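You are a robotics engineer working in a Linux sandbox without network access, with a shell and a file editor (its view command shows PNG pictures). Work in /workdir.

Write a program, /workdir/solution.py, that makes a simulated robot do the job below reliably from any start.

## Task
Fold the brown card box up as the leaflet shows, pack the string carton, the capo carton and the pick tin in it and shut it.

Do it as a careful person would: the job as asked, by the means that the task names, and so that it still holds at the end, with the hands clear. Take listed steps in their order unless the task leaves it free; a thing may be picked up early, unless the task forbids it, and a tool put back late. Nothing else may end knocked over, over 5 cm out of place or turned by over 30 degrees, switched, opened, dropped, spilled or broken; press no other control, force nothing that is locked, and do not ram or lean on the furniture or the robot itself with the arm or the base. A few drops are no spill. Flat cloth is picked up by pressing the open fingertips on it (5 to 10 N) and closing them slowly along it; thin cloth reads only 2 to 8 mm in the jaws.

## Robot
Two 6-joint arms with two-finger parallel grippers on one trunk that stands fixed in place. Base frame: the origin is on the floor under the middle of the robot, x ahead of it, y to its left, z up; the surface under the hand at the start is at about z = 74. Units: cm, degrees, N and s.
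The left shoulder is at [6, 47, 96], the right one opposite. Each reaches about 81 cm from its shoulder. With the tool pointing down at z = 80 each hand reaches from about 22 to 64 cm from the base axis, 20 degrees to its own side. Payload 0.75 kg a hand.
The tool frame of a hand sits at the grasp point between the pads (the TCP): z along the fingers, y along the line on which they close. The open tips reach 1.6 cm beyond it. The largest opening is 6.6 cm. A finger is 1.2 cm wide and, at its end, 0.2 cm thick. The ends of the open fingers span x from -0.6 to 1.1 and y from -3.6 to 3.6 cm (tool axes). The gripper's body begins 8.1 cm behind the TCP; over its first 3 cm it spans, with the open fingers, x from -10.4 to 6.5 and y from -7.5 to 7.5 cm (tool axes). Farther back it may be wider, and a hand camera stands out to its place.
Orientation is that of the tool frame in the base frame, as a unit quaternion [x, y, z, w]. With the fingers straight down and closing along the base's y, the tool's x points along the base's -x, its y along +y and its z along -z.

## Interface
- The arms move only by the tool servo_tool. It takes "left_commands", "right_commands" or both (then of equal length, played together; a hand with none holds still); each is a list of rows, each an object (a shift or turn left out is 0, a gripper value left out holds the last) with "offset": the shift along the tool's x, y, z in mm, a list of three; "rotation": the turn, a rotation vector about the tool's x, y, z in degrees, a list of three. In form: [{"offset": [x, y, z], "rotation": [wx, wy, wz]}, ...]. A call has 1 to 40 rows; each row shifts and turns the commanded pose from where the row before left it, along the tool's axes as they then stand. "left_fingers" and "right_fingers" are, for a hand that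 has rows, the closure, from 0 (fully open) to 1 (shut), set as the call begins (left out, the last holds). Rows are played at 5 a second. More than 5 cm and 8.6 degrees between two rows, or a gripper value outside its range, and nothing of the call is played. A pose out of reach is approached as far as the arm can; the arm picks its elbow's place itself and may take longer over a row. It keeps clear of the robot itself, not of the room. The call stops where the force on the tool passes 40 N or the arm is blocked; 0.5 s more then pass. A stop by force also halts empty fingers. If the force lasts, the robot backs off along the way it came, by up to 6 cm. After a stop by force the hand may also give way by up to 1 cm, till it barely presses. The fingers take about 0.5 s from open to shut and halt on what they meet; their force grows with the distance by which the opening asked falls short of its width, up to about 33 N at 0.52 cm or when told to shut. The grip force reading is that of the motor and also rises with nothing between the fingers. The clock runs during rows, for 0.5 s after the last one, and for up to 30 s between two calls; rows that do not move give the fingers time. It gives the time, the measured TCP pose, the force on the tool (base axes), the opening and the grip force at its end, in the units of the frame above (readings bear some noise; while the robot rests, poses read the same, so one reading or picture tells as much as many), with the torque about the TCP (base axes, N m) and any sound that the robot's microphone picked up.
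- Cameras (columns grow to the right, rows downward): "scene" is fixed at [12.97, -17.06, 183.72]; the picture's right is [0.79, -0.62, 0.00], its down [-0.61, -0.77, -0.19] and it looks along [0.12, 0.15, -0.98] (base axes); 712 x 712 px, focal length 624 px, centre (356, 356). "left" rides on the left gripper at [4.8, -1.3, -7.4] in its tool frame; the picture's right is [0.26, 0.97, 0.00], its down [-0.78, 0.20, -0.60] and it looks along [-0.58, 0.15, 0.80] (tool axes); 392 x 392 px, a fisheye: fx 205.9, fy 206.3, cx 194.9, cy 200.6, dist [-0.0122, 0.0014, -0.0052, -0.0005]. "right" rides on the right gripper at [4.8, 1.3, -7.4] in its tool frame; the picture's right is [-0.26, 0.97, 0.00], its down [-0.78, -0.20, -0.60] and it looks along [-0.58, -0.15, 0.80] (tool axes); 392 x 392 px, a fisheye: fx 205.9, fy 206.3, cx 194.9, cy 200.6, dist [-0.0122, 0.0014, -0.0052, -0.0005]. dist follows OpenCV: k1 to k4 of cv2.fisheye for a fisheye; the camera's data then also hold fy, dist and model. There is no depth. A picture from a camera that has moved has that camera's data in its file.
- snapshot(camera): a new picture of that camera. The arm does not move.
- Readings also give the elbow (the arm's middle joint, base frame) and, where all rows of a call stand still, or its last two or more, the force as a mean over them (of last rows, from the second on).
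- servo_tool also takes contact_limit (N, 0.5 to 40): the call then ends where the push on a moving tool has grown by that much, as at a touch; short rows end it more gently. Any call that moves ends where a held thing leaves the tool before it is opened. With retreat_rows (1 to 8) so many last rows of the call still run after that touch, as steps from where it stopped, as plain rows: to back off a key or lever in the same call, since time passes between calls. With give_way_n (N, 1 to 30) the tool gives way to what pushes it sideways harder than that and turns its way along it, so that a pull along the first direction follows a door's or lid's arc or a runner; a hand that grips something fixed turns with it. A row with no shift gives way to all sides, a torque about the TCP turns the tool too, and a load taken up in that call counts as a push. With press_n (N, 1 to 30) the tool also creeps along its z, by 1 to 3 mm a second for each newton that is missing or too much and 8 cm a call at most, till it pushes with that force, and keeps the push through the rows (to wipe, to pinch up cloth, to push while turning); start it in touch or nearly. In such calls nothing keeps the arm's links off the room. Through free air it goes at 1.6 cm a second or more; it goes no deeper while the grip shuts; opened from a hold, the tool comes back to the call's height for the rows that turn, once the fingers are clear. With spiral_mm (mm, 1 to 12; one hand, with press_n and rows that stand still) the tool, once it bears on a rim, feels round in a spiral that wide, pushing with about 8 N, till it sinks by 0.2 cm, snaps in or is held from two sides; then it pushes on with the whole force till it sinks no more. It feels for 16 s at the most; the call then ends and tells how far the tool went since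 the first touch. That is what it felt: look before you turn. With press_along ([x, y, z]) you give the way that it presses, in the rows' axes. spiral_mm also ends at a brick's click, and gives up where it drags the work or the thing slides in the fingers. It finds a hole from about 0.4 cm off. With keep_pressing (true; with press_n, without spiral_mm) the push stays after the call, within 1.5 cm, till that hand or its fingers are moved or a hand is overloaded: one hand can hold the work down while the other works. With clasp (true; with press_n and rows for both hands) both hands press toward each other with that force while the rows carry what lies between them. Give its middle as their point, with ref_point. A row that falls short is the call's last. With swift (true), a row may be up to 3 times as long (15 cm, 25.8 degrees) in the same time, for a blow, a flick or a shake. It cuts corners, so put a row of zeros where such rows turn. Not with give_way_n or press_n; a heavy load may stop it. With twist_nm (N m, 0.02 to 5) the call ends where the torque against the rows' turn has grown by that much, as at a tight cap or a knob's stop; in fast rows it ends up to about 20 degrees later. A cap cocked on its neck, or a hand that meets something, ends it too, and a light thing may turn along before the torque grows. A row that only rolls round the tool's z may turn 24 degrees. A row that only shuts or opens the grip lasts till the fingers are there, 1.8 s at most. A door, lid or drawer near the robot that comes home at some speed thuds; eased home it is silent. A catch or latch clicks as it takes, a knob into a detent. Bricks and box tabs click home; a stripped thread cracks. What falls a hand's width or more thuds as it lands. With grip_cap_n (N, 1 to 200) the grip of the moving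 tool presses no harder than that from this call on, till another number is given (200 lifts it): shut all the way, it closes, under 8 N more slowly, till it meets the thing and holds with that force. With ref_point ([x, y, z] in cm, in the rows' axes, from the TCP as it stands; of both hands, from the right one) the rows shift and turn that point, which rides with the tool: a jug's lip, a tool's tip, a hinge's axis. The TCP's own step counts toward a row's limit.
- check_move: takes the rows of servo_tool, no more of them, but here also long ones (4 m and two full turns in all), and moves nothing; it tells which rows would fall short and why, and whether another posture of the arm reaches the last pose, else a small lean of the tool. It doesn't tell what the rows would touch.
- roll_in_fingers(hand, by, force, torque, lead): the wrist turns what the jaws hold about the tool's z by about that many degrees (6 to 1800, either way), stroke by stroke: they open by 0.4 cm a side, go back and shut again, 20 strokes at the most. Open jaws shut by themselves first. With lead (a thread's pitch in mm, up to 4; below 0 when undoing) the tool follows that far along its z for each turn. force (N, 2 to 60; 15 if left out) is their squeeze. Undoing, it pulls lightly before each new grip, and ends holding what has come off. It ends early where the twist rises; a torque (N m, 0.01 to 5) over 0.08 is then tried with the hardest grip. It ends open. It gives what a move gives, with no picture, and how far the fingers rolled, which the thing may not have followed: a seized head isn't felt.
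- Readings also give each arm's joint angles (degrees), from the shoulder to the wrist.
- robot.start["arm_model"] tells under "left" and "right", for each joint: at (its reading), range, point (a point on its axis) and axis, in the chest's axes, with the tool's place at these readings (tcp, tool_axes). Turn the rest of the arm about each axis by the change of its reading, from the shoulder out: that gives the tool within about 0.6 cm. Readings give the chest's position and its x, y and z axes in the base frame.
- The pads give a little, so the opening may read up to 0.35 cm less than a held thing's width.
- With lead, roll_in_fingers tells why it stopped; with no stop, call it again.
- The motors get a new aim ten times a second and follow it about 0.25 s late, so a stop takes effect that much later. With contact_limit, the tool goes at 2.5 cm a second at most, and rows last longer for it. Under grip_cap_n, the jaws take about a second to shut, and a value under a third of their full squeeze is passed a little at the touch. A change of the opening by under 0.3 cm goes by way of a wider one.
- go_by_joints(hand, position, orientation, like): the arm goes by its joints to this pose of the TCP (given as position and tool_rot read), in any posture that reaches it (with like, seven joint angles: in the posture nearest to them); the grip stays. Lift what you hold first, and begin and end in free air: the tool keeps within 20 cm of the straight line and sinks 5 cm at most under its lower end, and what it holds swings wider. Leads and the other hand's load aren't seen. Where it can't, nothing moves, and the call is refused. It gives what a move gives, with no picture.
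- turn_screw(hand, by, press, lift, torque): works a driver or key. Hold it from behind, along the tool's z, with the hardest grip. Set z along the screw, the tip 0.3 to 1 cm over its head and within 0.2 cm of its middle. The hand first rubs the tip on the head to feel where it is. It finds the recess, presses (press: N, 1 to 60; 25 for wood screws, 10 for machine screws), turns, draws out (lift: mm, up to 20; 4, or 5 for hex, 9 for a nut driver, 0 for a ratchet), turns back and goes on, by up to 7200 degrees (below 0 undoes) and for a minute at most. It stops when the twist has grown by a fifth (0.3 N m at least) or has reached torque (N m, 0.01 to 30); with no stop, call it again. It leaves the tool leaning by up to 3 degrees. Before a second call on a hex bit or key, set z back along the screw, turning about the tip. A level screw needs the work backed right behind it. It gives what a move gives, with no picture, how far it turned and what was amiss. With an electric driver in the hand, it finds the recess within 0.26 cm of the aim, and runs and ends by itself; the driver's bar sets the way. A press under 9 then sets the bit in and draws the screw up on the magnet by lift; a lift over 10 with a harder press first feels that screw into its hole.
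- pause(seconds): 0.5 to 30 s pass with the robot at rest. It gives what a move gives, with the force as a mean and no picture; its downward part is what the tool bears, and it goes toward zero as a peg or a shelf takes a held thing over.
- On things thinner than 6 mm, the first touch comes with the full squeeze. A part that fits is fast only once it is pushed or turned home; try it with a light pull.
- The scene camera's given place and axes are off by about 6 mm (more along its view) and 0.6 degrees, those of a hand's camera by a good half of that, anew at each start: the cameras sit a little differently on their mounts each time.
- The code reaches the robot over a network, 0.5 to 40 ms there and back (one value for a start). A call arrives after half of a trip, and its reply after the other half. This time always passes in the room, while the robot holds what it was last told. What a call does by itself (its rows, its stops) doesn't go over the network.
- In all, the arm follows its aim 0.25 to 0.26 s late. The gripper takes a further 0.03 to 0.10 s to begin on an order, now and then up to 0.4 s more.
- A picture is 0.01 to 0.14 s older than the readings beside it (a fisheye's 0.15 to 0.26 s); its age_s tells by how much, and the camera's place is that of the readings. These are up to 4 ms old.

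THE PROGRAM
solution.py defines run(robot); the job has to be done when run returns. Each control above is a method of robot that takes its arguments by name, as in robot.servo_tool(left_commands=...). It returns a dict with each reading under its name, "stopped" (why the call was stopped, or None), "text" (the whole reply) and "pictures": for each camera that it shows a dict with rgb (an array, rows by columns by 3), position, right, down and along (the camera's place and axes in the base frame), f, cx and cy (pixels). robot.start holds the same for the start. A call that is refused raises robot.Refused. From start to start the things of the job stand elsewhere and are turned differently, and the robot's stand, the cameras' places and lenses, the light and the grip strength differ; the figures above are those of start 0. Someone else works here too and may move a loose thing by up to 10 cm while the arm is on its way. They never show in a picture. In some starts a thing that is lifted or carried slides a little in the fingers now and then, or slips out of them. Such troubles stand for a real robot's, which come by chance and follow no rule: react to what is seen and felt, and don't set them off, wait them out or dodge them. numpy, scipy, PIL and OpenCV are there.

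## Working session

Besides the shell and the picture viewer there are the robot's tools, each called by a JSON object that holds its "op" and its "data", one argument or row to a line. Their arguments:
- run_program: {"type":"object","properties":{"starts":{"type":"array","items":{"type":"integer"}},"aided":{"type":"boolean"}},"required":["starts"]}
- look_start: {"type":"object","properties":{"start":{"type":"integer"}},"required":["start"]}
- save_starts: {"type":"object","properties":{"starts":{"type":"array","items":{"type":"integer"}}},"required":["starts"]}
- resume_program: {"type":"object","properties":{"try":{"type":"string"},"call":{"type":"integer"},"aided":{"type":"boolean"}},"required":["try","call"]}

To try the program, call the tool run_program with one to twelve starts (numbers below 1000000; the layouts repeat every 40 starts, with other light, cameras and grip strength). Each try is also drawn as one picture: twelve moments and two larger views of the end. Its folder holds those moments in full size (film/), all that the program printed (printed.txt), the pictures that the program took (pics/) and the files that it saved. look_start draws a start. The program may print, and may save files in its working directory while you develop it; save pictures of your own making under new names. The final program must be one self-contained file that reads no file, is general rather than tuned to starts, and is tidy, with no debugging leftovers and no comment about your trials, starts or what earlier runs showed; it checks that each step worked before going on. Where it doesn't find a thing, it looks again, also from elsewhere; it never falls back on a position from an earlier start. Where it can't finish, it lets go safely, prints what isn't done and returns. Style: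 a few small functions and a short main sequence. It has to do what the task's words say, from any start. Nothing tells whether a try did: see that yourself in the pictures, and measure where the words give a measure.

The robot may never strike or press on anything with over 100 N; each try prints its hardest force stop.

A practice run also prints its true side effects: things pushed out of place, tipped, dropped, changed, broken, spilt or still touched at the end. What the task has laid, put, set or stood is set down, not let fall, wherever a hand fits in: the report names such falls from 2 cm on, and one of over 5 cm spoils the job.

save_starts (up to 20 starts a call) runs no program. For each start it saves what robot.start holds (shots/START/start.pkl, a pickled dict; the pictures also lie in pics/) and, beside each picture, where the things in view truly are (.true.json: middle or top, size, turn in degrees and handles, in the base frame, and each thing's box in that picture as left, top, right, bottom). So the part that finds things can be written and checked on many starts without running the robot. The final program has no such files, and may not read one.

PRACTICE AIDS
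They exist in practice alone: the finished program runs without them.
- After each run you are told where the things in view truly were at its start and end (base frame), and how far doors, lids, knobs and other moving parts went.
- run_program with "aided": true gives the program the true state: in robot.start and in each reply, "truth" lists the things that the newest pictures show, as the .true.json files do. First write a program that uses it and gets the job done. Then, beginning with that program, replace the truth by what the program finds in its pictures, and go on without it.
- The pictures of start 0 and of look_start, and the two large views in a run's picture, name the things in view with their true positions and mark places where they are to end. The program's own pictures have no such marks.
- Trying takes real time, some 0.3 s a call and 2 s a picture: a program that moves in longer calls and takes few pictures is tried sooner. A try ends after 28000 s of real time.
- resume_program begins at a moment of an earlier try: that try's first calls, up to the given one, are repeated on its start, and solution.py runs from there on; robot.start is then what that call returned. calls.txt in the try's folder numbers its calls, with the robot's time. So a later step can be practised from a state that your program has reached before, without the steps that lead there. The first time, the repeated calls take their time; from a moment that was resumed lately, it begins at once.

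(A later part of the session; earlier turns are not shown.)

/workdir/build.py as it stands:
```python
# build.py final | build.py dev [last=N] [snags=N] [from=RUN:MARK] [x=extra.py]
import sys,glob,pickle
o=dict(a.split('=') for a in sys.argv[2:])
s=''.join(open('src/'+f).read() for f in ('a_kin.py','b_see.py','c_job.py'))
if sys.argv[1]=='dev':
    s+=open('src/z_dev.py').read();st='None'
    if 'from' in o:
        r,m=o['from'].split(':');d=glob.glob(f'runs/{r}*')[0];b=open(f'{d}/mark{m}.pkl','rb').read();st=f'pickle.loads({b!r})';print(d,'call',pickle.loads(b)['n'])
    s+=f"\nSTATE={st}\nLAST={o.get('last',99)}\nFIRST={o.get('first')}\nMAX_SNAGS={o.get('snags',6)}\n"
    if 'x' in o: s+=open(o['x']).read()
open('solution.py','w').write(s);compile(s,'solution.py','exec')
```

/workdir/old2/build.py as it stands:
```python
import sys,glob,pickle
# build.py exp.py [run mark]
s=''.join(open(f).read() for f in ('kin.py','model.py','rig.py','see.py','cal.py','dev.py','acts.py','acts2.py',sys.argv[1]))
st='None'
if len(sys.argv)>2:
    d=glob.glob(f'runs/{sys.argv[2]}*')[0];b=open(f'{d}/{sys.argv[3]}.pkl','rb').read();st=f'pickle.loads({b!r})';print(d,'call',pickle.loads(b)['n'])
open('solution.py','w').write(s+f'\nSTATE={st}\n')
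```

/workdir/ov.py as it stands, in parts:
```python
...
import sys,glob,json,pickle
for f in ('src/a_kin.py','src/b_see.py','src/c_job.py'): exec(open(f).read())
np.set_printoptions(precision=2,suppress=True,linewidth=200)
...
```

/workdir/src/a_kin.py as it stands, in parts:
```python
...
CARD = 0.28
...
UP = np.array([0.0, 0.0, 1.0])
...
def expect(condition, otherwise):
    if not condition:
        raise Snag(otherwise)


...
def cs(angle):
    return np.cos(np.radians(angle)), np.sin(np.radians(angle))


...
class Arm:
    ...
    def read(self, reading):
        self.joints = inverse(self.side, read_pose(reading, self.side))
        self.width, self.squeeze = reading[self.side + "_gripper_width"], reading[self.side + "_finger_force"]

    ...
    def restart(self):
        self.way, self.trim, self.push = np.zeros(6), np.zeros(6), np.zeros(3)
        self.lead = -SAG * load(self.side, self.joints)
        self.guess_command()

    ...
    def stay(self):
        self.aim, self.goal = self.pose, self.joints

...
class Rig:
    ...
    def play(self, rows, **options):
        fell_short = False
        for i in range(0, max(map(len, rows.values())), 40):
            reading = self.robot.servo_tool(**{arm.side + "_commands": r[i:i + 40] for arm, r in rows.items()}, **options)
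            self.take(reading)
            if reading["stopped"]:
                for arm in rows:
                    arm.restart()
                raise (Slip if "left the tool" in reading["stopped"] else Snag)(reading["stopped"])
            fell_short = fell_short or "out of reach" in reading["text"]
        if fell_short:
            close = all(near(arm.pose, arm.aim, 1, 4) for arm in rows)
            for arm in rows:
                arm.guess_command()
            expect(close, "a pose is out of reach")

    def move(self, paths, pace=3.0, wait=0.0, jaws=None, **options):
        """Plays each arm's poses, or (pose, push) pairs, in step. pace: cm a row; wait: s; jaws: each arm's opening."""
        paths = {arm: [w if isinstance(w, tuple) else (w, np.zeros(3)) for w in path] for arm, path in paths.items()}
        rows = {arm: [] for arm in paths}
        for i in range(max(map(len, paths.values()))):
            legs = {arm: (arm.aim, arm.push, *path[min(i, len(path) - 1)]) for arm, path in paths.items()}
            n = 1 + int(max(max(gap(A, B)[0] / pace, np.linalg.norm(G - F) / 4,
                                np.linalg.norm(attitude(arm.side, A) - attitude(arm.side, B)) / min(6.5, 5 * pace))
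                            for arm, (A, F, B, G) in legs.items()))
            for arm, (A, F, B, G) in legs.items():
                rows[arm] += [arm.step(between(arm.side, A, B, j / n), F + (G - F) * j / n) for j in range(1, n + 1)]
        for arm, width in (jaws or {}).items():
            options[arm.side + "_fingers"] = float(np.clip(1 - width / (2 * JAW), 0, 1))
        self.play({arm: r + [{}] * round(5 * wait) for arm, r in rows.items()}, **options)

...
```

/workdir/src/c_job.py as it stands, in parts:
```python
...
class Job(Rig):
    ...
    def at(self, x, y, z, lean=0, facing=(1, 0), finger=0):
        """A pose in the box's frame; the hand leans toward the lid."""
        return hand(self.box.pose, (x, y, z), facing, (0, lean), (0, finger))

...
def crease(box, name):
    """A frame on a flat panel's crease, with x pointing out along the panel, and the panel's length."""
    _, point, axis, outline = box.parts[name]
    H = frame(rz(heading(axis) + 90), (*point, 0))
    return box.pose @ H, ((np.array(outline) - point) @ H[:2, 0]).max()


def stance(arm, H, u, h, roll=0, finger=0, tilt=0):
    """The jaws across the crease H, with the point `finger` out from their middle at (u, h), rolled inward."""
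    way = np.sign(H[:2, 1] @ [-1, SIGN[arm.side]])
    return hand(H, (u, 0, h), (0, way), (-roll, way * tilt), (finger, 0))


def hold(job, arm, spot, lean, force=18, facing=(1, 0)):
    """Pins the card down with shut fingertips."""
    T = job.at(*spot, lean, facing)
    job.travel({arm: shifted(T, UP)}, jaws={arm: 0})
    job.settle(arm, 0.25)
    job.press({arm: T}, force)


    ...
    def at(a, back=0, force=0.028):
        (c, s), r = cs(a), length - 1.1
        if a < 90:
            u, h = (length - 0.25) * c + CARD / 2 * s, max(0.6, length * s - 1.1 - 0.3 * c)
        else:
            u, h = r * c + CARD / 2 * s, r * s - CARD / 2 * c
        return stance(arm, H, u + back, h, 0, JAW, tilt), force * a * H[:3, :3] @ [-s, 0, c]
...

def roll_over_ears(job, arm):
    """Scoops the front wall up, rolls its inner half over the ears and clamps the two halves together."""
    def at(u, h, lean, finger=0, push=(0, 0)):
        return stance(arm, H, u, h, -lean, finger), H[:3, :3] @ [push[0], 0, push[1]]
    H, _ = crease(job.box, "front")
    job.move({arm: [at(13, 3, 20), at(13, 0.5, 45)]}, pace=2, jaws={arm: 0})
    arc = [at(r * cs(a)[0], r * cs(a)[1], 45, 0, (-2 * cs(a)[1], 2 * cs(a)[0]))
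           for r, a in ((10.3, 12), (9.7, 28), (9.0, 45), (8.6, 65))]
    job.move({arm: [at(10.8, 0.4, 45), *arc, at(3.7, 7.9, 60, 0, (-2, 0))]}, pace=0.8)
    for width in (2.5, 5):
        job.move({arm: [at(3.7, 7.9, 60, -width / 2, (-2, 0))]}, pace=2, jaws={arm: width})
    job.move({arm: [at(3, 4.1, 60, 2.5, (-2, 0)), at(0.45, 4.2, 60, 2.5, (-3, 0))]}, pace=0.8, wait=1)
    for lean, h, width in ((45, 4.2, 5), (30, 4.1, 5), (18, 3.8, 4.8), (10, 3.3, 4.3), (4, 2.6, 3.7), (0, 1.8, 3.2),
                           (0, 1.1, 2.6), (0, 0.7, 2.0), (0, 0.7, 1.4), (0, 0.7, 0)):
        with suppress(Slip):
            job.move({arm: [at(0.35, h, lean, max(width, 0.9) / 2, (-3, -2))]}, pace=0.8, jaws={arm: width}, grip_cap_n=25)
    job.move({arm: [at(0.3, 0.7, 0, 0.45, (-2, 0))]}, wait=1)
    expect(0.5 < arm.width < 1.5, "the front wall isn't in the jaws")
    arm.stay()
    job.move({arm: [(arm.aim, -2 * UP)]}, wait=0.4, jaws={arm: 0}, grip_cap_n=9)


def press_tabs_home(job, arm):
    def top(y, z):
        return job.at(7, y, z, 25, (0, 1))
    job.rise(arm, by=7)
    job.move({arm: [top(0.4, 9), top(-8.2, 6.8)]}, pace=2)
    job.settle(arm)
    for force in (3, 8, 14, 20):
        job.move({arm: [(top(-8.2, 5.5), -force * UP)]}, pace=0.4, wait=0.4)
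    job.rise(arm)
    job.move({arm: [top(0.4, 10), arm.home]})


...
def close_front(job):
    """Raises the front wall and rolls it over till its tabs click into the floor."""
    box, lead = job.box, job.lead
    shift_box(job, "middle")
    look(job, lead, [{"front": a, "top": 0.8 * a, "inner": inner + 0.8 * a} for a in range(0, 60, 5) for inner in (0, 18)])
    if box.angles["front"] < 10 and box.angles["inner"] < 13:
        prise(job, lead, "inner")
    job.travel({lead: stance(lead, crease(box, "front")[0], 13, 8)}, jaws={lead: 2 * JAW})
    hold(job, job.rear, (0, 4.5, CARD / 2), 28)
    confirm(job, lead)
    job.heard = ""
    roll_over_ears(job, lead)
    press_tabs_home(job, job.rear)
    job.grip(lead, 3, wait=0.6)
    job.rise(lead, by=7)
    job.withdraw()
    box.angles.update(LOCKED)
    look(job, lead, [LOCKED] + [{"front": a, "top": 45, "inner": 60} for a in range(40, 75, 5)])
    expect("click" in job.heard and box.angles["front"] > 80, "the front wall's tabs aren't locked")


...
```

```bash
cd /workdir && ./B 1; ./L 057 6 | grep -v "settle\|pinch_rim\|press:\|prise" | tail -n +12
```

```text
== runs/057_start32
DONE 4 fold_ears front call 237 t501 real33
DONE 5 fold_ears back call 244 t512 real41
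247 LOOK close_front:1068 n=442 moved[-0.  0. -0.] err[-0.45 -0.38  0.06] front 0.0/0.0 top -0.1/-0.1 inner -0.1/0.1 cpu2.3 
  ! 304 stopped in row 2 (left hand): the held thing left the tool; the commanded pose is now the measured one
  ! 306 stopped in row 1 (left hand): the held thing left the tool; the commanded pose is now the measured one
  ! 312 right hand out of reach, approached as far as the arm can: row 19 (row 19: the arm would meet the other arm; short by 0.3 cm and 0.0 degrees)
  SNAG 312 Snag('a pose is out of reach') ['close_front:1076', 'press_tabs_home:1053', 'move:280']
UNFINISHED dev: too many snags
END front=90 ns=89 top=66 nfe=90 fs=88 inner=114 ffe=90 nbe=89 fbe=87
295 roll_over_ears:1035 L[-4.93 -12.32  8.09] e[0.08 0.04 0.21] F[-2 -1 1] w0.00/16  front=56 top=7 inner=27 box(38.6,0.8,173,0)
296 roll_over_ears:1037 L[-4.88 -13.39  6.23][-4.84 -12.15  8.4] e[0.14 0.21 0.5] F[-2 -1 4] w2.50/0  front=58
297 roll_over_ears:1037 L[-4.77 -14.66  3.95][-4.74 -12.15  8.26] e[0.24 0.2 0.38] F[0 -1 3] w4.99/0  top=6 inner=25
298 roll_over_ears:1038 L[-5.04 -9.  4.16][-5.  -6.51 8.45] e[-0.02 0.1 -0.05] F[9 -7 5] w4.96/0  front=90 top=10 inner=32 ffe=90
299 roll_over_ears:1042 L[-5.09 -9.21 4.34][-5.05 -5.71 7.84] e[-0.06 -0.23 0.13] F[2 -5 -2] w4.95/0  top=18 inner=40
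300 roll_over_ears:1042 L[-5.16 -8.92 4.28][-5.15 -4.64 6.78] e[-0.14 0.05 0.18] F[6 -8 5] w4.96/0  top=36 nfe=92 inner=41 ffe=92
301 roll_over_ears:1042 L[-5.13 -8.88 4.12][-5.13 -4.2  5.67] e[-0.12 0.17 0.35] F[8 -9 4] w4.93/3  top=48 nfe=93 inner=44 ffe=93
302 roll_over_ears:1042 L[-5.15 -8.89 4.][-5.14 -4.55 4.82] e[-0.13 0.14 0.74] F[8 -9 7] w4.41/2  top=58 nfe=94 inner=46 ffe=94
303 roll_over_ears:1042 L[-5.23 -8.88 3.49][-5.23 -5.06 3.8] e[-0.21 0.16 0.92] F[9 -11  9] w3.83/2  top=65 inner=57
  ! 304 stopped in row 2 (left hand): the held thing left the tool; the commanded pose is now the measured one
304 roll_over_ears:1042 L[-5.24 -9.03 2.55][-5.25 -5.75 2.65] e[0. 0. 0.] F[-10 10  0] w3.28/3  front=88 top=63 nfe=90 inner=79 ffe=90
305 roll_over_ears:1042 L[-5.29 -8.78 1.75][-5.29 -6.33 1.77] e[-0.27 0.13 0.67] F[4 -7 6] w2.45/4  front=90 top=65 fs=88 inner=93 ffe=91 box(38.7,0.8,172,0)
  ! 306 stopped in row 1 (left hand): the held thing left the tool; the commanded pose is now the measured one
306 roll_over_ears:1042 L[-5.08 -9.09 1.22][-5.07 -6.79 1.22] e[0. 0. 0.] F[4 -4 0] w2.30/4  front=89 top=64 inner=99 ffe=90 box(38.7,1.0,173,0)
307 roll_over_ears:1042 L[-5.01 -8.54 0.97][-5.01 -7.  0.99] e[0.  0.52 0.29] F[0 -2 4] w1.54/3  top=65 inner=107 box(38.6,0.5,173,0)
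308 roll_over_ears:1042 L[-4.85 -7.84 0.97] e[0.16 0.68 0.28] F[-10  8  0] w0.90/6  front=90 top=66 inner=113 box(38.4,0.2,173,0)
309 roll_over_ears:1043 L[-4.79 -7.88 1.09] e[0.21 0.61 0.4] F[4 -2 1] w0.90/6   box(38.3,0.3,173,0)
310 roll_over_ears:1046 L[-4.8 -7.88 1.1] e[-0.01 -0.  0.01] F[4 -3 -1] w0.89/8   box(38.4,0.3,173,0)
311 rise:317 R[-0.61 2.94 10.66] e[-0.53 -0.95 3.37] F[-1 -1 -5] w0.03/15   box(38.4,0.3,172,0)
  ! 312 right hand out of reach, approached as far as the arm can: row 19 (row 19: the arm would meet the other arm; short by 0.3 cm and 0.0 degrees)
312 press_tabs_home:1053 R[6.04 -8.92 11.04] e[0. 0. 0.] F[3 12 0] w0.03/15   box(39.0,0.7,173,1)
  SNAG 312 Snag('a pose is out of reach') ['close_front:1076', 'press_tabs_home:1053', 'move:280']
UNFINISHED dev: too many snags
END front=90 ns=89 top=66 nfe=90 fs=88 inner=114 ffe=90 nbe=89 fbe=87
```

```bash
cd /workdir
python3 - <<'E'
s=open('src/a_kin.py').read()
old=s[s.index("            if reading[\"stopped\"]:"):s.index("            fell_short = fell_short or")]
new='''            if reading["stopped"]:
                self.resume(rows)
                raise (Slip if "left the tool" in reading["stopped"] else Snag)(reading["stopped"])
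'''
s=s.replace(old,new)
s=s.replace('''    def move(self, paths,''','''    def resume(self, stopped):
        """A stop makes both arms stay where they are; one that was holding something down takes its push up again."""
        for arm in self.arms:
            aim, push = arm.aim, arm.push
            arm.restart()
            if arm not in stopped and push.any():
                self.move({arm: [(aim, push)]})

    def move(self, paths,''')
open('src/a_kin.py','w').write(s)
s=open('src/c_job.py').read()
s=s.replace("(10, 3.3, 4.3), (4, 2.6, 3.7), (0, 1.8, 3.2),","(10, 3.1, 4.6), (4, 2.2, 4.2), (0, 1.5, 3.5),")
open('src/c_job.py','w').write(s)
E
python3 build.py dev snags=0 from=052_start32:5 first=4
```

```text
runs/052_start32 call 219
```

{"op": "resume_program", "data": {
  "try": "052_start32",
  "call": 219,
  "aided": true
}}

```text
start 32: the program ran to its end; ended at 590 s after 67 calls; force stops 0; side effects: order box is still touched; order box front is still touched; order box inner is still touched; picture: runs/058_start32/film.png
truly, at the start (base frame, cm): brown card box middle [35.5, 6.3, 74.1], turned 168.0 degrees; string carton middle [36.6, -40.9, 74.8], turned -72.0 degrees; brown card box inside top [35.5, 6.1, 74.3], turned 168.0 degrees; capo carton middle [50.9, -27.3, 74.8], turned -43.0 degrees; pick tin middle [30.6, 34.7, 74.8], turned -61.0 degrees; brown card box front wall middle [37.8, 17.4, 74.1], turned to -0.0 degrees (shut 90.0, open 0.0); brown card box right side middle [23.5, 8.8, 74.1], turned to 0.0 degrees (shut 90.0, open 0.0); brown card box wall top middle [38.4, 20.3, 74.1], turned to -0.0 degrees (shut 90.0, open 0.0); brown card box right front ear middle [25.8, 19.8, 74.1], turned to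 -0.0 degrees (shut 90.0, open 0.0); brown card box back wall middle [33.2, -4.8, 74.1], turned to -0.0 degrees (shut 90.0, open 0.0); brown card box left side middle [47.6, 3.8, 74.1], turned to 0.0 degrees (shut 90.0, open 0.0); brown card box inner wall middle [39.0, 23.2, 74.1], turned to -0.0 degrees (shut 90.0, open 0.0); brown card box lid middle [31.0, -15.4, 74.1], turned to 0.0 degrees (shut 90.0, open 0.0); brown card box left front ear middle [49.8, 14.8, 74.1], turned to -0.0 degrees (shut 90.0, open 0.0); brown card box right lid wing middle [19.9, -13.5, 74.1], turned to 0.0 degrees (shut 90.0, open 0.0); brown card box right back ear middle [21.2, -2.3, 74.1], turned to 0.0 degrees (shut 90.0, open 0.0)
truly, at the end (base frame, cm): brown card box middle [39.1, 1.8, 74.1], turned 173.0 degrees; string carton middle [36.6, -40.9, 74.8], turned -72.0 degrees; brown card box inside top [39.1, 1.6, 74.3], turned 173.0 degrees; capo carton middle [51.5, -40.9, 74.8], turned 0.0 degrees; pick tin middle [30.6, 34.7, 74.8], turned -61.0 degrees; brown card box left front ear middle [46.8, 9.2, 76.8], turned to 89.6 degrees (shut 90.0, open 0.0); brown card box inner wall middle [40.0, 8.9, 77.0], turned to 64.7 degrees (shut 90.0, open 0.0); brown card box front wall middle [40.2, 10.4, 76.8], turned to 88.9 degrees (shut 90.0, open 0.0); brown card box wall top middle [40.2, 10.1, 79.4], turned to 95.6 degrees (shut 90.0, open 0.0); brown card box back wall middle [37.6, -9.4, 74.1], turned to 0.1 degrees (shut 90.0, open 0.0); brown card box left back ear middle [44.6, -7.5, 76.8], turned to 87.3 degrees (shut 90.0, open 0.0); brown card box right back ear middle [31.4, -5.6, 76.8], turned to 89.1 degrees (shut 90.0, open 0.0); brown card box left side middle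 [48.6, 0.5, 76.8], turned to 90.2 degrees (shut 90.0, open 0.0); brown card box right side middle [29.5, 3.1, 76.8], turned to 90.3 degrees (shut 90.0, open 0.0); brown card box right front ear middle [33.5, 10.9, 76.8], turned to 89.6 degrees (shut 90.0, open 0.0); brown card box lid middle [36.2, -20.1, 74.2], turned to -0.1 degrees (shut 90.0, open 0.0)
truly, parts that move: brown card box front wall turns from 90 (shut) to 0 (open) degrees: -0 at the start, -0.5 to 90.6 on the way, 88.9 at the end; brown card box right side turns from 90 (shut) to 0 (open) degrees: 0 at the start, 0 to 90.5 on the way, 90.3 at the end; brown card box wall top turns from 90 (shut) to 0 (open) degrees: -0 at the start, -1.4 to 97.5 on the way, 95.6 at the end; brown card box right front ear turns from 90 (shut) to 0 (open) degrees: -0 at the start, -0 to 152.1 on the way, 89.6 at the end; brown card box back wall turns from 90 (shut) to 0 (open) degrees: -0 at the start, -0.1 to 0.3 on the way, 0.1 at the end; brown card box left side turns from 90 (shut) to 0 (open) degrees: 0 at the start, 0 to 90.3 on the way, 90.2 at the end; brown card box inner wall turns from 90 (shut) to 0 (open) degrees: -0 at the start, -0 to 64.7 on the way, 64.7 at the end; brown card box lid turns from 90 (shut) to 0 (open) degrees: 0 at the start, -0.1 to 0.1 on the way, -0.1 at the end
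```

```bash
cd /workdir && ./B 1; ./L 058 6 | grep -v "settle\|pinch_rim\|press:\|prise" | tail -n +14
```

```text
== runs/058_start32
DONE 4 fold_ears front call 239 t502 real34
DONE 5 fold_ears back call 247 t514 real43
250 LOOK close_front:1075 n=421 moved[-0. -0. -0.] err[-0.47 -0.4  -0.04] front 0.4/0.0 top -0.3/-0.0 inner -0.3/0.0 cpu2.3 
  SNAG 285 Snag("the front wall isn't in the jaws") ['close_front:1082', 'roll_over_ears:1051', 'expect:31']
UNFINISHED dev: too many snags
END front=89 ns=90 top=96 nfe=90 fs=90 inner=65 ffe=90 nbe=89 fbe=87
275 roll_over_ears:1049 L[-5.3 -9.45 3.99][-5.31 -5.94 7.49] e[-0.29 -0.47 -0.22] F[2 -5 -1] w4.96/0  top=22 nfe=93 inner=38 ffe=92
276 roll_over_ears:1049 L[-5.33 -9.08 4.08][-5.38 -4.77 6.62] e[-0.34 -0.11 -0.] F[6 -6 6] w5.01/0  top=40
277 roll_over_ears:1049 L[-5.28 -8.89 3.99][-5.32 -4.38 5.49] e[-0.29 0.07 0.19] F[7 -8 7] w4.76/0  top=55 nfe=94 inner=40
278 roll_over_ears:1049 L[-5.25 -8.89 3.28][-5.27 -4.31 4.14] e[-0.25 0.11 0.21] F[8 -9 7] w4.66/1  top=70 ffe=95
279 roll_over_ears:1049 L[-5.17 -8.93 2.46][-5.19 -4.69 2.79] e[-0.17 0.08 0.28] F[8 -8 6] w4.25/2  top=85 fs=89 inner=43 ffe=93
280 roll_over_ears:1049 L[-5.02 -8.87 1.62][-5.02 -5.48 1.63] e[-0.01 0.07 0.12] F[6 -8 7] w3.39/5  top=97 nfe=92 fs=90 inner=48 ffe=92
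281 roll_over_ears:1049 L[-5.05 -8.9  1.48][-5.05 -6.21 1.49] e[-0.04 0.14 0.39] F[-3 -1 0] w2.69/2  inner=58
282 roll_over_ears:1049 L[-5.05 -8.85 1.46][-5.04 -6.47 1.47] e[-0.03 0.33 0.77] F[-7 3 7] w2.38/12  nfe=91 inner=61 ffe=91
283 roll_over_ears:1049 L[-5.08 -8.89 1.44][-5.07 -6.66 1.48] e[-0.05 0.5  0.77] F[-6 3 4] w2.23/17  front=89 nfe=90 inner=63 ffe=90
284 roll_over_ears:1049 L[-5.07 -8.92 1.44][-5.06 -6.69 1.48] e[-0.04 0.72 0.77] F[-8 6 3] w2.23/17  top=96
285 roll_over_ears:1050 L[-5.06 -8.92 1.45][-5.06 -6.7  1.49] e[-0.04 0.66 0.78] F[9 -6 1] w2.22/17  inner=65
  SNAG 285 Snag("the front wall isn't in the jaws") ['close_front:1082', 'roll_over_ears:1051', 'expect:31']
UNFINISHED dev: too many snags
END front=89 ns=90 top=96 nfe=90 fs=90 inner=65 ffe=90 nbe=89 fbe=87
```

```bash
cd /workdir
python3 - <<'E'
s=open('src/c_job.py').read()
old=s[s.index("    for lean, h, width in ((45, 4.2, 5)"):s.index('    expect(0.5 < arm.width < 1.5, "the front wall')]
new='''    for lean, h, width in ((45, 4.2, 5), (30, 4.1, 5), (18, 3.8, 4.8), (10, 3.1, 4.6), (0, 2.5, 4.2), (-8, 2.1, 3.9),
                           (-13, 1.8, 3.4), (-9, 2.0, 2.3), (-4, 2.1, 1.4), (0, 2.1, 0)):
        u = 0.35 + (5.3 - h) * np.tan(np.radians(max(0, -lean)))
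        with suppress(Slip):
            job.move({arm: [at(u, h, lean, max(width, 0.9) / 2, (-3, -2 * (width > 3)))]}, pace=0.8, jaws={arm: width}, grip_cap_n=25)
    job.move({arm: [at(0.3, 2.1, 0, 0.45, (-2, 0))]}, wait=1)
'''
s=s.replace(old,new)
s=s.replace("hold(job, job.rear, (0, 4.5, CARD / 2), 28)","hold(job, job.rear, (0, 4.5, CARD / 2), 36)")
open('src/c_job.py','w').write(s)
E
python3 build.py dev snags=0 from=052_start32:5 first=4
```

```text
runs/052_start32 call 219
```

{"op": "resume_program", "data": {
  "try": "052_start32",
  "call": 219,
  "aided": true
}}

```text
start 32: the program ran to its end; ended at 589 s after 68 calls; force stops 0; side effects: order box is still touched; order box front is still touched; order box inner is still touched; picture: runs/059_start32/film.png
truly, at the start (base frame, cm): brown card box middle [35.5, 6.3, 74.1], turned 168.0 degrees; string carton middle [36.6, -40.9, 74.8], turned -72.0 degrees; brown card box inside top [35.5, 6.1, 74.3], turned 168.0 degrees; capo carton middle [50.9, -27.3, 74.8], turned -43.0 degrees; pick tin middle [30.6, 34.7, 74.8], turned -61.0 degrees; brown card box front wall middle [37.8, 17.4, 74.1], turned to -0.0 degrees (shut 90.0, open 0.0); brown card box right side middle [23.5, 8.8, 74.1], turned to 0.0 degrees (shut 90.0, open 0.0); brown card box wall top middle [38.4, 20.3, 74.1], turned to -0.0 degrees (shut 90.0, open 0.0); brown card box right front ear middle [25.8, 19.8, 74.1], turned to -0.0 degrees (shut 90.0, open 0.0); brown card box back wall middle [33.2, -4.8, 74.1], turned to -0.0 degrees (shut 90.0, open 0.0); brown card box left side middle [47.6, 3.8, 74.1], turned to 0.0 degrees (shut 90.0, open 0.0); brown card box inner wall middle [39.0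, 23.2, 74.1], turned to -0.0 degrees (shut 90.0, open 0.0); brown card box lid middle [31.0, -15.4, 74.1], turned to 0.0 degrees (shut 90.0, open 0.0); brown card box left front ear middle [49.8, 14.8, 74.1], turned to -0.0 degrees (shut 90.0, open 0.0); brown card box right lid wing middle [19.9, -13.5, 74.1], turned to 0.0 degrees (shut 90.0, open 0.0); brown card box right back ear middle [21.2, -2.3, 74.1], turned to 0.0 degrees (shut 90.0, open 0.0)
truly, at the end (base frame, cm): brown card box middle [38.9, 1.9, 74.2], turned 173.0 degrees; string carton middle [36.6, -40.9, 74.8], turned -72.0 degrees; brown card box inside top [38.9, 1.7, 74.3], turned 173.0 degrees; capo carton middle [51.5, -40.9, 74.8], turned 0.0 degrees; pick tin middle [30.6, 34.7, 74.8], turned -61.0 degrees; brown card box left front ear middle [46.6, 9.3, 76.8], turned to 89.5 degrees (shut 90.0, open 0.0); brown card box inner wall middle [39.8, 9.1, 77.0], turned to 69.3 degrees (shut 90.0, open 0.0); brown card box front wall middle [40.0, 10.5, 76.8], turned to 88.9 degrees (shut 90.0, open 0.0); brown card box wall top middle [40.0, 10.2, 79.5], turned to 92.3 degrees (shut 90.0, open 0.0); brown card box back wall middle [37.4, -9.3, 74.1], turned to 0.1 degrees (shut 90.0, open 0.0); brown card box left back ear middle [44.5, -7.3, 76.8], turned to 87.3 degrees (shut 90.0, open 0.0); brown card box right back ear middle [31.2, -5.5, 76.8], turned to 89.1 degrees (shut 90.0, open 0.0); brown card box left side middle [48.5, 0.7, 76.8], turned to 89.6 degrees (shut 90.0, open 0.0); brown card box right side middle [29.3, 3.1, 76.8], turned to 90.2 degrees (shut 90.0, open 0.0); brown card box right front ear middle [33.3, 11.0, 76.8], turned to 89.6 degrees (shut 90.0, open 0.0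); brown card box lid middle [36.1, -20.0, 74.2], turned to -0.1 degrees (shut 90.0, open 0.0)
truly, parts that move: brown card box front wall turns from 90 (shut) to 0 (open) degrees: -0 at the start, -0.5 to 90.6 on the way, 88.9 at the end; brown card box right side turns from 90 (shut) to 0 (open) degrees: 0 at the start, 0 to 90.2 on the way, 90.2 at the end; brown card box wall top turns from 90 (shut) to 0 (open) degrees: -0 at the start, -1 to 97.7 on the way, 92.3 at the end; brown card box right front ear turns from 90 (shut) to 0 (open) degrees: -0 at the start, -0 to 151.9 on the way, 89.6 at the end; brown card box back wall turns from 90 (shut) to 0 (open) degrees: -0 at the start, -0.1 to 0.3 on the way, 0.1 at the end; brown card box left side turns from 90 (shut) to 0 (open) degrees: 0 at the start, 0 to 90.3 on the way, 89.6 at the end; brown card box inner wall turns from 90 (shut) to 0 (open) degrees: -0 at the start, -0 to 69.3 on the way, 69.3 at the end; brown card box lid turns from 90 (shut) to 0 (open) degrees: 0 at the start, -0.1 to 0.2 on the way, -0.1 at the end
```

```bash
cd /workdir && ./B 1; ./L 059 6 | grep -v "settle\|pinch_rim\|press:\|prise" | tail -n +14
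```

```text
== runs/059_start32
DONE 4 fold_ears front call 237 t500 real35
DONE 5 fold_ears back call 244 t511 real44
247 LOOK close_front:1076 n=443 moved[ 0.   -0.    0.01] err[-0.42 -0.38 -0.85] front 0.2/0.0 top -0.3/-0.1 inner -0.4/0.1 cpu1.9 
  ! 280 stopped in row 2 (left hand): the held thing left the tool; the commanded pose is now the measured one
  SNAG 286 Snag("the front wall isn't in the jaws") ['close_front:1083', 'roll_over_ears:1052', 'expect:31']
UNFINISHED dev: too many snags
END front=89 ns=90 top=92 nfe=90 fs=90 inner=69 ffe=90 nbe=89 fbe=87
275 roll_over_ears:1050 L[-5.32 -9.41 4.23][-5.3 -5.89 7.74] e[-0.31 -0.42 0.02] F[2 -6 -1] w4.97/0  top=19 nfe=91 inner=38 ffe=91
276 roll_over_ears:1050 L[-5.36 -9.2  4.28][-5.39 -4.9  6.8] e[-0.37 -0.22 0.19] F[6 -8 5] w4.98/0  top=38
277 roll_over_ears:1050 L[-5.33 -8.9  4.14][-5.33 -4.33 5.68] e[-0.33 0.09 0.36] F[7 -8 4] w4.82/0  top=53 nfe=92 ffe=93
278 roll_over_ears:1050 L[-5.32 -8.91 3.61][-5.34 -4.39 4.45] e[-0.32 0.07 0.53] F[7 -7 6] w4.60/0  top=68 inner=39 ffe=95
279 roll_over_ears:1050 L[-5.21 -8.89 2.99][-5.23 -4.66 3.04] e[-0.2  0.1  0.52] F[8 -8 5] w4.23/1  top=86 fs=89 ffe=94
  ! 280 stopped in row 2 (left hand): the held thing left the tool; the commanded pose is now the measured one
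281 resume:272 R[0.28 4.31 0.18] e[-0.08 -0.1 -0.04] F[-5 -9 10] w0.03/15  ns=90 top=96 nfe=90 fs=90 inner=42 ffe=91 box(39.0,2.0,172,0)
281 roll_over_ears:1050 L[-5.16 -9.09 2.65][-5.17 -5.24 2.26] e[-0.01 -0.09 0.07] F[3 -2 1] w3.87/0  
282 roll_over_ears:1050 L[-4.72 -9.19 2.09][-4.71 -5.75 1.37] e[0.29 0.65 0.33] F[9 -9 6] w3.51/2  top=98 inner=54
283 roll_over_ears:1050 L[-4.67 -8.77 2.03][-4.65 -6.34 1.7] e[0.35 0.8 0.05] F[-12  8 -5] w2.45/8  inner=61 box(38.9,1.9,173,0)
284 roll_over_ears:1050 L[-4.63 -8.79 2.04][-4.61 -6.67 1.94] e[0.38 0.77 -0.06] F[-13  9 -5] w2.12/18  front=89 top=94 inner=67 ffe=90
285 roll_over_ears:1050 L[-4.6 -8.72 2.03][-4.58 -6.75 2.06] e[0.4  0.79 -0.06] F[-11  7 -7] w1.97/19  
286 roll_over_ears:1051 L[-4.58 -8.71 2.04][-4.56 -6.76 2.07] e[0.42 0.74 -0.05] F[-1 1 -5] w1.96/18  top=92 inner=69
  SNAG 286 Snag("the front wall isn't in the jaws") ['close_front:1083', 'roll_over_ears:1052', 'expect:31']
UNFINISHED dev: too many snags
END front=89 ns=90 top=92 nfe=90 fs=90 inner=69 ffe=90 nbe=89 fbe=87
```

```bash
cd /workdir && python3 - <<'E'
s=open('src/c_job.py').read()
old=s[s.index("def roll_over_ears(job, arm):"):s.index('def press_tabs_home')]
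new='''def astride(job, arm, u, h, lean, finger=0, push=(0, 0)):
    """A pose across the front wall's crease, leaning outward, and the push that goes with it."""
    H, _ = crease(job.box, "front")
    return stance(arm, H, u, h, -lean, finger), H[:3, :3] @ [push[0], 0, push[1]]


def scoop_front(job, arm):
    """Lifts the front wall from under its rim and stands it up with the outer finger."""
    def go(*poses, pace=0.8, **options):
        job.move({arm: [astride(job, arm, *pose) for pose in poses]}, pace=pace, **options)
    go((13, 3, 20), (13, 0.5, 45), pace=2, jaws={arm: 0})
    arc = [(r * cs(a)[0], r * cs(a)[1], 45, 0, (-2 * cs(a)[1], 2 * cs(a)[0]))
           for r, a in ((10.3, 12), (9.7, 28), (9.0, 45), (8.6, 65))]
    go((10.8, 0.4, 45), *arc, (3.7, 7.9, 60, 0, (-2, 0)))
    for width in (2.5, 5):
        go((3.7, 7.9, 60, -width / 2, (-2, 0)), pace=2, jaws={arm: width})
    go((3, 4.1, 60, 2.5, (-2, 0)), (0.5, 4.2, 60, 2.5, (-3, 0)), wait=1)


# The hand's lean, the outer fingertip's height and the opening, stage by stage.
BY_THE_RIM = ((45, 4.2, 5.55), (30, 4.1, 5.55), (18, 3.7, 5.55), (8, 2.9, 5.55), (4, 2.2, 5.55),
              (3, 1.5, 4.6), (3, 0.8, 3.9), (2, 0.4, 3.0), (0, 0.4, 2.0), (0, 0.4, 0))
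BY_THE_FACE = ((3, 2, 6.6), (10, 4.2, 6.6), (45, 4.2, 6.6), (45, 4.2, 4.6), (25, 4, 4.4), (10, 3.3, 4.1),
               (4, 2.6, 3.6), (0, 1.8, 3.1), (0, 1.2, 2.5), (0, 0.9, 1.7), (0, 0.9, 0))


def roll_over_ears(job, arm):
    """Rolls the inner wall down and clamps it to the front wall. Squeezing it by its rim breaks its own crease
    rather than the top strip's, which keeps its tabs clear of the floor."""
    for stages in (BY_THE_RIM, BY_THE_FACE):
        for lean, h, width in stages:
            finger = max(width, 0.9, min(arm.width - 1, width + 1)) / 2
            with suppress(Slip):
                job.move({arm: [astride(job, arm, 0.35, h, lean, finger, (-3, -2))]}, pace=0.8, jaws={arm: width}, grip_cap_n=20)
        job.move({arm: [astride(job, arm, 0.3, h, 0, arm.width / 2, (-2, 0))]}, wait=1)
        if arm.width < 1.5:
            break
    expect(0.5 < arm.width < 1.5, "the front wall isn't in the jaws")
    arm.stay()
    job.move({arm: [(arm.aim, -2 * UP)]}, wait=0.4, jaws={arm: 0}, grip_cap_n=9)


'''
s=s.replace(old,new)
s=s.replace('''    job.heard = ""
    roll_over_ears(job, lead)''','''    job.heard = ""
    scoop_front(job, lead)
    roll_over_ears(job, lead)''')
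s=s.replace("hold(job, job.rear, (0, 4.5, CARD / 2), 36)","hold(job, job.rear, (0, 4.5, CARD / 2), 28)")
open('src/c_job.py','w').write(s)
E
python3 build.py dev snags=0 from=052_start32:5 first=4
```

```text
runs/052_start32 call 219
```

{"op": "resume_program", "data": {
  "try": "052_start32",
  "call": 219,
  "aided": true
}}

```text
start 32: the program ran to its end; ended at 643 s after 96 calls; force stops 0; side effects: order box front is still touched; order box inner is still touched; picture: runs/060_start32/film.png
truly, at the start (base frame, cm): brown card box middle [35.5, 6.3, 74.1], turned 168.0 degrees; string carton middle [36.6, -40.9, 74.8], turned -72.0 degrees; brown card box inside top [35.5, 6.1, 74.3], turned 168.0 degrees; capo carton middle [50.9, -27.3, 74.8], turned -43.0 degrees; pick tin middle [30.6, 34.7, 74.8], turned -61.0 degrees; brown card box front wall middle [37.8, 17.4, 74.1], turned to -0.0 degrees (shut 90.0, open 0.0); brown card box right side middle [23.5, 8.8, 74.1], turned to 0.0 degrees (shut 90.0, open 0.0); brown card box wall top middle [38.4, 20.3, 74.1], turned to -0.0 degrees (shut 90.0, open 0.0); brown card box right front ear middle [25.8, 19.8, 74.1], turned to -0.0 degrees (shut 90.0, open 0.0); brown card box back wall middle [33.2, -4.8, 74.1], turned to -0.0 degrees (shut 90.0, open 0.0); brown card box left side middle [47.6, 3.8, 74.1], turned to 0.0 degrees (shut 90.0, open 0.0); brown card box inner wall middle [39.0, 23.2, 74.1], turned to -0.0 degrees (shut 90.0, open 0.0); brown card box lid middle [31.0, -15.4, 74.1], turned to 0.0 degrees (shut 90.0, open 0.0); brown card box left front ear middle [49.8, 14.8, 74.1], turned to -0.0 degrees (shut 90.0, open 0.0); brown card box right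 lid wing middle [19.9, -13.5, 74.1], turned to 0.0 degrees (shut 90.0, open 0.0); brown card box right back ear middle [21.2, -2.3, 74.1], turned to 0.0 degrees (shut 90.0, open 0.0)
truly, at the end (base frame, cm): brown card box middle [28.6, 21.5, 90.6], turned -179.0 degrees; string carton middle [36.6, -40.9, 74.8], turned -72.0 degrees; brown card box inside top [28.5, 21.3, 90.6], turned -179.0 degrees; capo carton middle [51.5, -40.9, 74.8], turned 0.0 degrees; pick tin middle [30.6, 34.7, 74.8], turned -61.0 degrees; brown card box front wall middle [25.8, 28.0, 96.4], turned to 87.0 degrees (shut 90.0, open 0.0); brown card box inner wall middle [25.8, 25.8, 96.4], turned to 94.8 degrees (shut 90.0, open 0.0); brown card box wall top middle [24.8, 26.6, 98.7], turned to 50.6 degrees (shut 90.0, open 0.0); brown card box left side middle [36.5, 20.5, 96.7], turned to 88.2 degrees (shut 90.0, open 0.0); brown card box left back ear middle [35.6, 12.9, 92.0], turned to 87.0 degrees (shut 90.0, open 0.0); brown card box right side middle [18.8, 20.0, 88.8], turned to 89.5 degrees (shut 90.0, open 0.0); brown card box back wall middle [30.9, 11.5, 85.9], turned to 1.7 degrees (shut 90.0, open 0.0); brown card box right back ear middle [23.2, 12.7, 86.5], turned to 88.7 degrees (shut 90.0, open 0.0); brown card box lid flap middle [34.9, -7.8, 78.1], turned to 0.3 degrees (shut 90.0, open 0.0); brown card box lid middle [33.0, 1.7, 81.8], turned to 2.1 degrees (shut 90.0, open 0.0); brown card box left lid wing middle [43.3, 1.6, 86.4], turned to 0.2 degrees (shut 90.0, open 0.0)
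truly, parts that move: brown card box front wall turns from 90 (shut) to 0 (open) degrees: -0 at the start, -0.5 to 90.6 on the way, 87 at the end; brown card box right side turns from 90 (shut) to 0 (open) degrees: 0 at the start, 0 to 90.6 on the way, 89.5 at the end; brown card box wall top turns from 90 (shut) to 0 (open) degrees: -0 at the start, -1.8 to 68.7 on the way, 50.6 at the end; brown card box right front ear turns from 90 (shut) to 0 (open) degrees: -0 at the start, -0 to 151.5 on the way, 89.4 at the end; brown card box back wall turns from 90 (shut) to 0 (open) degrees: -0 at the start, -1.8 to 1.7 on the way, 1.7 at the end; brown card box left side turns from 90 (shut) to 0 (open) degrees: 0 at the start, 0 to 88.3 on the way, 88.2 at the end; brown card box inner wall turns from 90 (shut) to 0 (open) degrees: -0 at the start, -0 to 118.1 on the way, 94.8 at the end; brown card box lid turns from 90 (shut) to 0 (open) degrees: 0 at the start, -0.7 to 2.1 on the way, 2.1 at the end
```

```bash
cd /workdir && ./B 1; ./L 060 6 | grep -v "settle\|pinch_rim\|press:\|prise" | tail -n +11
```

```text
== runs/060_start32
DONE 4 fold_ears front call 239 t502 real31
DONE 5 fold_ears back call 246 t513 real40
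249 LOOK close_front:1095 n=430 moved[-0.    0.01  0.  ] err[-0.48 -0.32  0.02] front 0.3/0.0 top -0.4/-0.1 inner -0.4/0.1 cpu2.2 
  ! 280 stopped in row 2 (left hand): the held thing left the tool; the commanded pose is now the measured one
  ! 293 stopped in row 2 (left hand): the held thing left the tool; the commanded pose is now the measured one
  ! 296 stopped in row 1 (left hand): the held thing left the tool; the commanded pose is now the measured one
314 LOOK close_front:1109 n=61 moved[-7.67 10.57 -0.57] err[ 2.01 -9.7  -9.36] front 50.3/87.0 top 37.2/50.6 inner 59.8/94.8 cpu4.9 
  SNAG 314 Snag("the front wall's tabs aren't locked") ['close_front:1110', 'expect:31']
UNFINISHED dev: too many snags
END front=87 ns=90 top=51 nfe=89 back=2 fs=88 inner=95 lid=2 ffe=89 nbe=89 fbe=87
271 go:1043 L[-5.14 -13.56  5.87][-5.13 -12.32  8.04] e[-0.14 0.03 0.14] F[-1 -1 3] w2.50/0  front=57
272 go:1043 L[-5.01 -14.84  3.5][-5.  -12.36  7.86] e[-0.01 -0.  -0.07] F[1 -1 4] w5.01/0  top=6 inner=26
273 go:1043 L[-5.07 -9.46 4.08][-5.06 -6.99 8.38] e[-0.05 -0.33 -0.14] F[7 -6 4] w4.96/0  front=90 top=8 inner=29 ffe=90
274 roll_over_ears:1067 L[-5.22 -9.42 4.21][-5.23 -5.53 8.13] e[-0.23 -0.44 0.] F[-1 -3 -4] w5.53/0  top=16 nfe=91 inner=40 ffe=91
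275 roll_over_ears:1067 L[-5.27 -9.13 4.2][-5.31 -4.35 7.01] e[-0.29 -0.16 0.11] F[7 -7 4] w5.54/0  top=30 inner=46
276 roll_over_ears:1067 L[-5.24 -8.95 3.9][-5.26 -3.65 5.66] e[-0.26 0.05 0.22] F[6 -9 5] w5.58/0  top=46 nfe=93 ffe=92
277 roll_over_ears:1067 L[-5.2 -8.94 3.25][-5.21 -3.4  4.09] e[-0.21 0.06 0.38] F[7 -9 5] w5.60/1  top=63 nfe=94 ffe=94
278 roll_over_ears:1067 L[-5.16 -9.  2.57][-5.16 -3.35 3.01] e[-0.16 0.04 0.39] F[8 -9 4] w5.67/4  top=68 inner=49
279 roll_over_ears:1067 L[-5.  -9.05 1.48][-5.  -4.37 1.72] e[0.  -0.04 -0.02] F[0 -2 4] w4.69/3  front=87 top=64 nfe=89 inner=70 ffe=89 box(38.9,1.6,172,0)
  ! 280 stopped in row 2 (left hand): the held thing left the tool; the commanded pose is now the measured one
281 resume:272 R[0.  3.72 0.17] e[-0.06 -0.1 -0.02] F[-5 -5 10] w0.03/15  front=86 top=50 fs=87 inner=84 box(38.8,1.6,172,0)
281 roll_over_ears:1067 L[-4.9 -9.05 1.11][-4.86 -4.56 1.35] e[0.1 0.24 0.] F[-2 4 1] w4.50/13  
282 roll_over_ears:1067 L[-4.86 -8.93 0.04][-4.85 -5.71 0.13] e[0.14 -0.06 -0.38] F[6 -8 4] w3.22/7  front=88 top=46 inner=104
283 roll_over_ears:1067 L[-4.83 -8.92 0.08][-4.83 -5.78 0.12] e[0.18 0.52 -0.29] F[7 -6 0] w3.14/18   box(38.8,1.6,173,0)
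284 roll_over_ears:1067 L[-4.64 -8.97 0.09][-4.65 -5.87 0.12] e[0.36 1.06 -0.29] F[-14 13 -6] w3.10/17  inner=106 box(38.7,1.6,173,0)
285 roll_over_ears:1068 L[-4.67 -8.96 0.14][-4.67 -5.84 0.13] e[0.32 0.01 -0.27] F[9 -9 2] w3.12/16  top=45
286 roll_over_ears:1067 L[-4.52 -9.19 1.14][-4.53 -2.59 1.35] e[0.46 -0.15 -0.93] F[1 -4 -6] w6.60/0  front=82 top=35 fs=86 inner=60
287 roll_over_ears:1067 L[-4.49 -9.19 3.11][-4.49 -2.68 4.16] e[0.48 -0.16 -1.14] F[-12  7 -6] w6.60/0  front=84 box(38.7,1.5,173,0)
288 roll_over_ears:1067 L[-4.55 -9.13 3.29][-4.57 -4.36 7.85] e[0.43 -0.05 -0.94] F[-3 0 0] w6.60/0  front=86
289 roll_over_ears:1067 L[-4.74 -8.74 3.95][-4.74 -5.4  7.2] e[0.25 -0.03 -0.59] F[-2 -2 3] w4.66/1  front=90 ffe=91 box(38.7,1.4,172,0)
290 roll_over_ears:1067 L[-4.65 -8.84 3.69][-4.65 -4.85 5.54] e[0.34 0.16 -0.32] F[8 -7 3] w4.40/0  front=88 top=37 inner=62 ffe=89
291 roll_over_ears:1067 L[-4.73 -8.69 3.12][-4.73 -4.62 3.85] e[0.26 0.32 -0.17] F[9 -8 4] w4.14/1  front=90 top=45 inner=76 ffe=92
292 roll_over_ears:1067 L[-4.66 -8.72 2.47][-4.64 -5.14 2.7] e[0.34 0.29 -0.15] F[9 -8 4] w3.59/3  front=89 top=50 inner=88 ffe=90
  ! 293 stopped in row 2 (left hand): the held thing left the tool; the commanded pose is now the measured one
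294 resume:272 R[0.08 3.93 0.13] e[0.01 0.09 -0.05] F[7 14 30] w0.03/15  ns=90 top=52 inner=95
294 roll_over_ears:1067 L[-4.78 -8.77 2.07][-4.8 -5.61 2.24] e[0.03 -0.02 -0.08] F[-5 3 0] w3.17/2  
295 roll_over_ears:1067 L[-4.78 -8.75 1.77][-4.76 -6.31 1.78] e[0.23 0.21 0.58] F[7 -7 6] w2.44/4  top=56 fs=87 inner=102 box(38.8,1.4,172,0)
  ! 296 stopped in row 1 (left hand): the held thing left the tool; the commanded pose is now the measured one
297 resume:272 R[0.07 3.85 0.14] e[0.01 0.02 -0.05] F[-1 -1 12] w0.03/15  top=58 inner=109
297 roll_over_ears:1067 L[-4.73 -8.75 1.6][-4.73 -6.97 1.61] e[-0.01 -0.04 -0.] F[5 -4 0] w1.78/3  
298 roll_over_ears:1067 L[-4.87 -8.15 1.55] e[0.13 0.4 0.65] F[13 -9 12] w0.84/18  front=90 top=62 inner=118
299 roll_over_ears:1068 L[-4.88 -8.13 1.54] e[0.12 0.4 0.64] F[13 -10 11] w0.84/18   box(38.8,1.3,172,0)
300 roll_over_ears:1073 L[-4.88 -8.13 1.54] e[-0.01 -0.  -0.] F[11 -8 6] w0.86/8  
301 rise:324 R[0.02 4.01 6.98] e[0.  0.07 -0.17] F[0 1 -5] w0.03/15   box(38.8,1.3,171,0)
302 press_tabs_home:1080 R[7.08 -7.83 6.3] e[0.08 0.35 -0.5] F[3 11 1] w0.03/15  
304 press_tabs_home:1083 R[7.04 -8.45 5.71] e[0.03 -0.24 0.2] F[0 -1 10] w0.03/15  back=-2 box(38.8,1.4,171,1)
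305 press_tabs_home:1083 R[7.04 -8.45 5.7] e[0.03 -0.24 0.2] F[2 4 14] w0.03/16  
306 press_tabs_home:1083 R[7.03 -8.51 5.67] e[0.02 -0.29 0.17] F[0 1 21] w0.03/16  top=64 fs=88 inner=116 box(38.8,1.4,171,2)
307 press_tabs_home:1083 R[7.03 -8.48 5.6] e[0.02 -0.27 0.1] F[3 12 26] w0.03/15  top=68 inner=112 box(38.8,1.4,171,1)
308 rise:324 R[6.98 -8.73 7.65] e[-0.05 -0.25 0.05] F[-1 -4 -4] w0.03/15  back=0 box(38.8,1.4,171,0)
309 press_tabs_home:1085 R[3.99 28.75 24.27] e[-0.39 -0.24 0.41] F[-4 -5 0] w0.03/16  
310 close_front:1105 L[-4.97 -9.68 1.44][-4.94 -6.68 1.46] e[-0.09 -0.05 -0.09] F[0 0 0] w3.00/0  front=88 top=55 inner=99 box(39.0,2.2,171,0)
311 rise:324 L[-4.93 -9.63 8.18][-4.9 -6.6  8.19] e[0.03 0.07 -0.27] F[0 1 -4] w3.03/1  top=53 back=2 inner=98 lid=2 box(39.2,2.6,171,10)
312 withdraw:605 L[11.75 -25.93 23.81][11.33 -22.9  23.78] e[-0.18 0.1 -0.07] F[-6 5 -1] w3.06/1  front=87 top=51 inner=95 ffe=89 box(28.6,21.4,181,36)
314 LOOK close_front:1109 n=61 moved[-7.67 10.57 -0.57] err[ 2.01 -9.7  -9.36] front 50.3/87.0 top 37.2/50.6 inner 59.8/94.8 cpu4.9 
  SNAG 314 Snag("the front wall's tabs aren't locked") ['close_front:1110', 'expect:31']
UNFINISHED dev: too many snags
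END front=87 ns=90 top=51 nfe=89 back=2 fs=88 inner=95 lid=2 ffe=89 nbe=89 fbe=87
```

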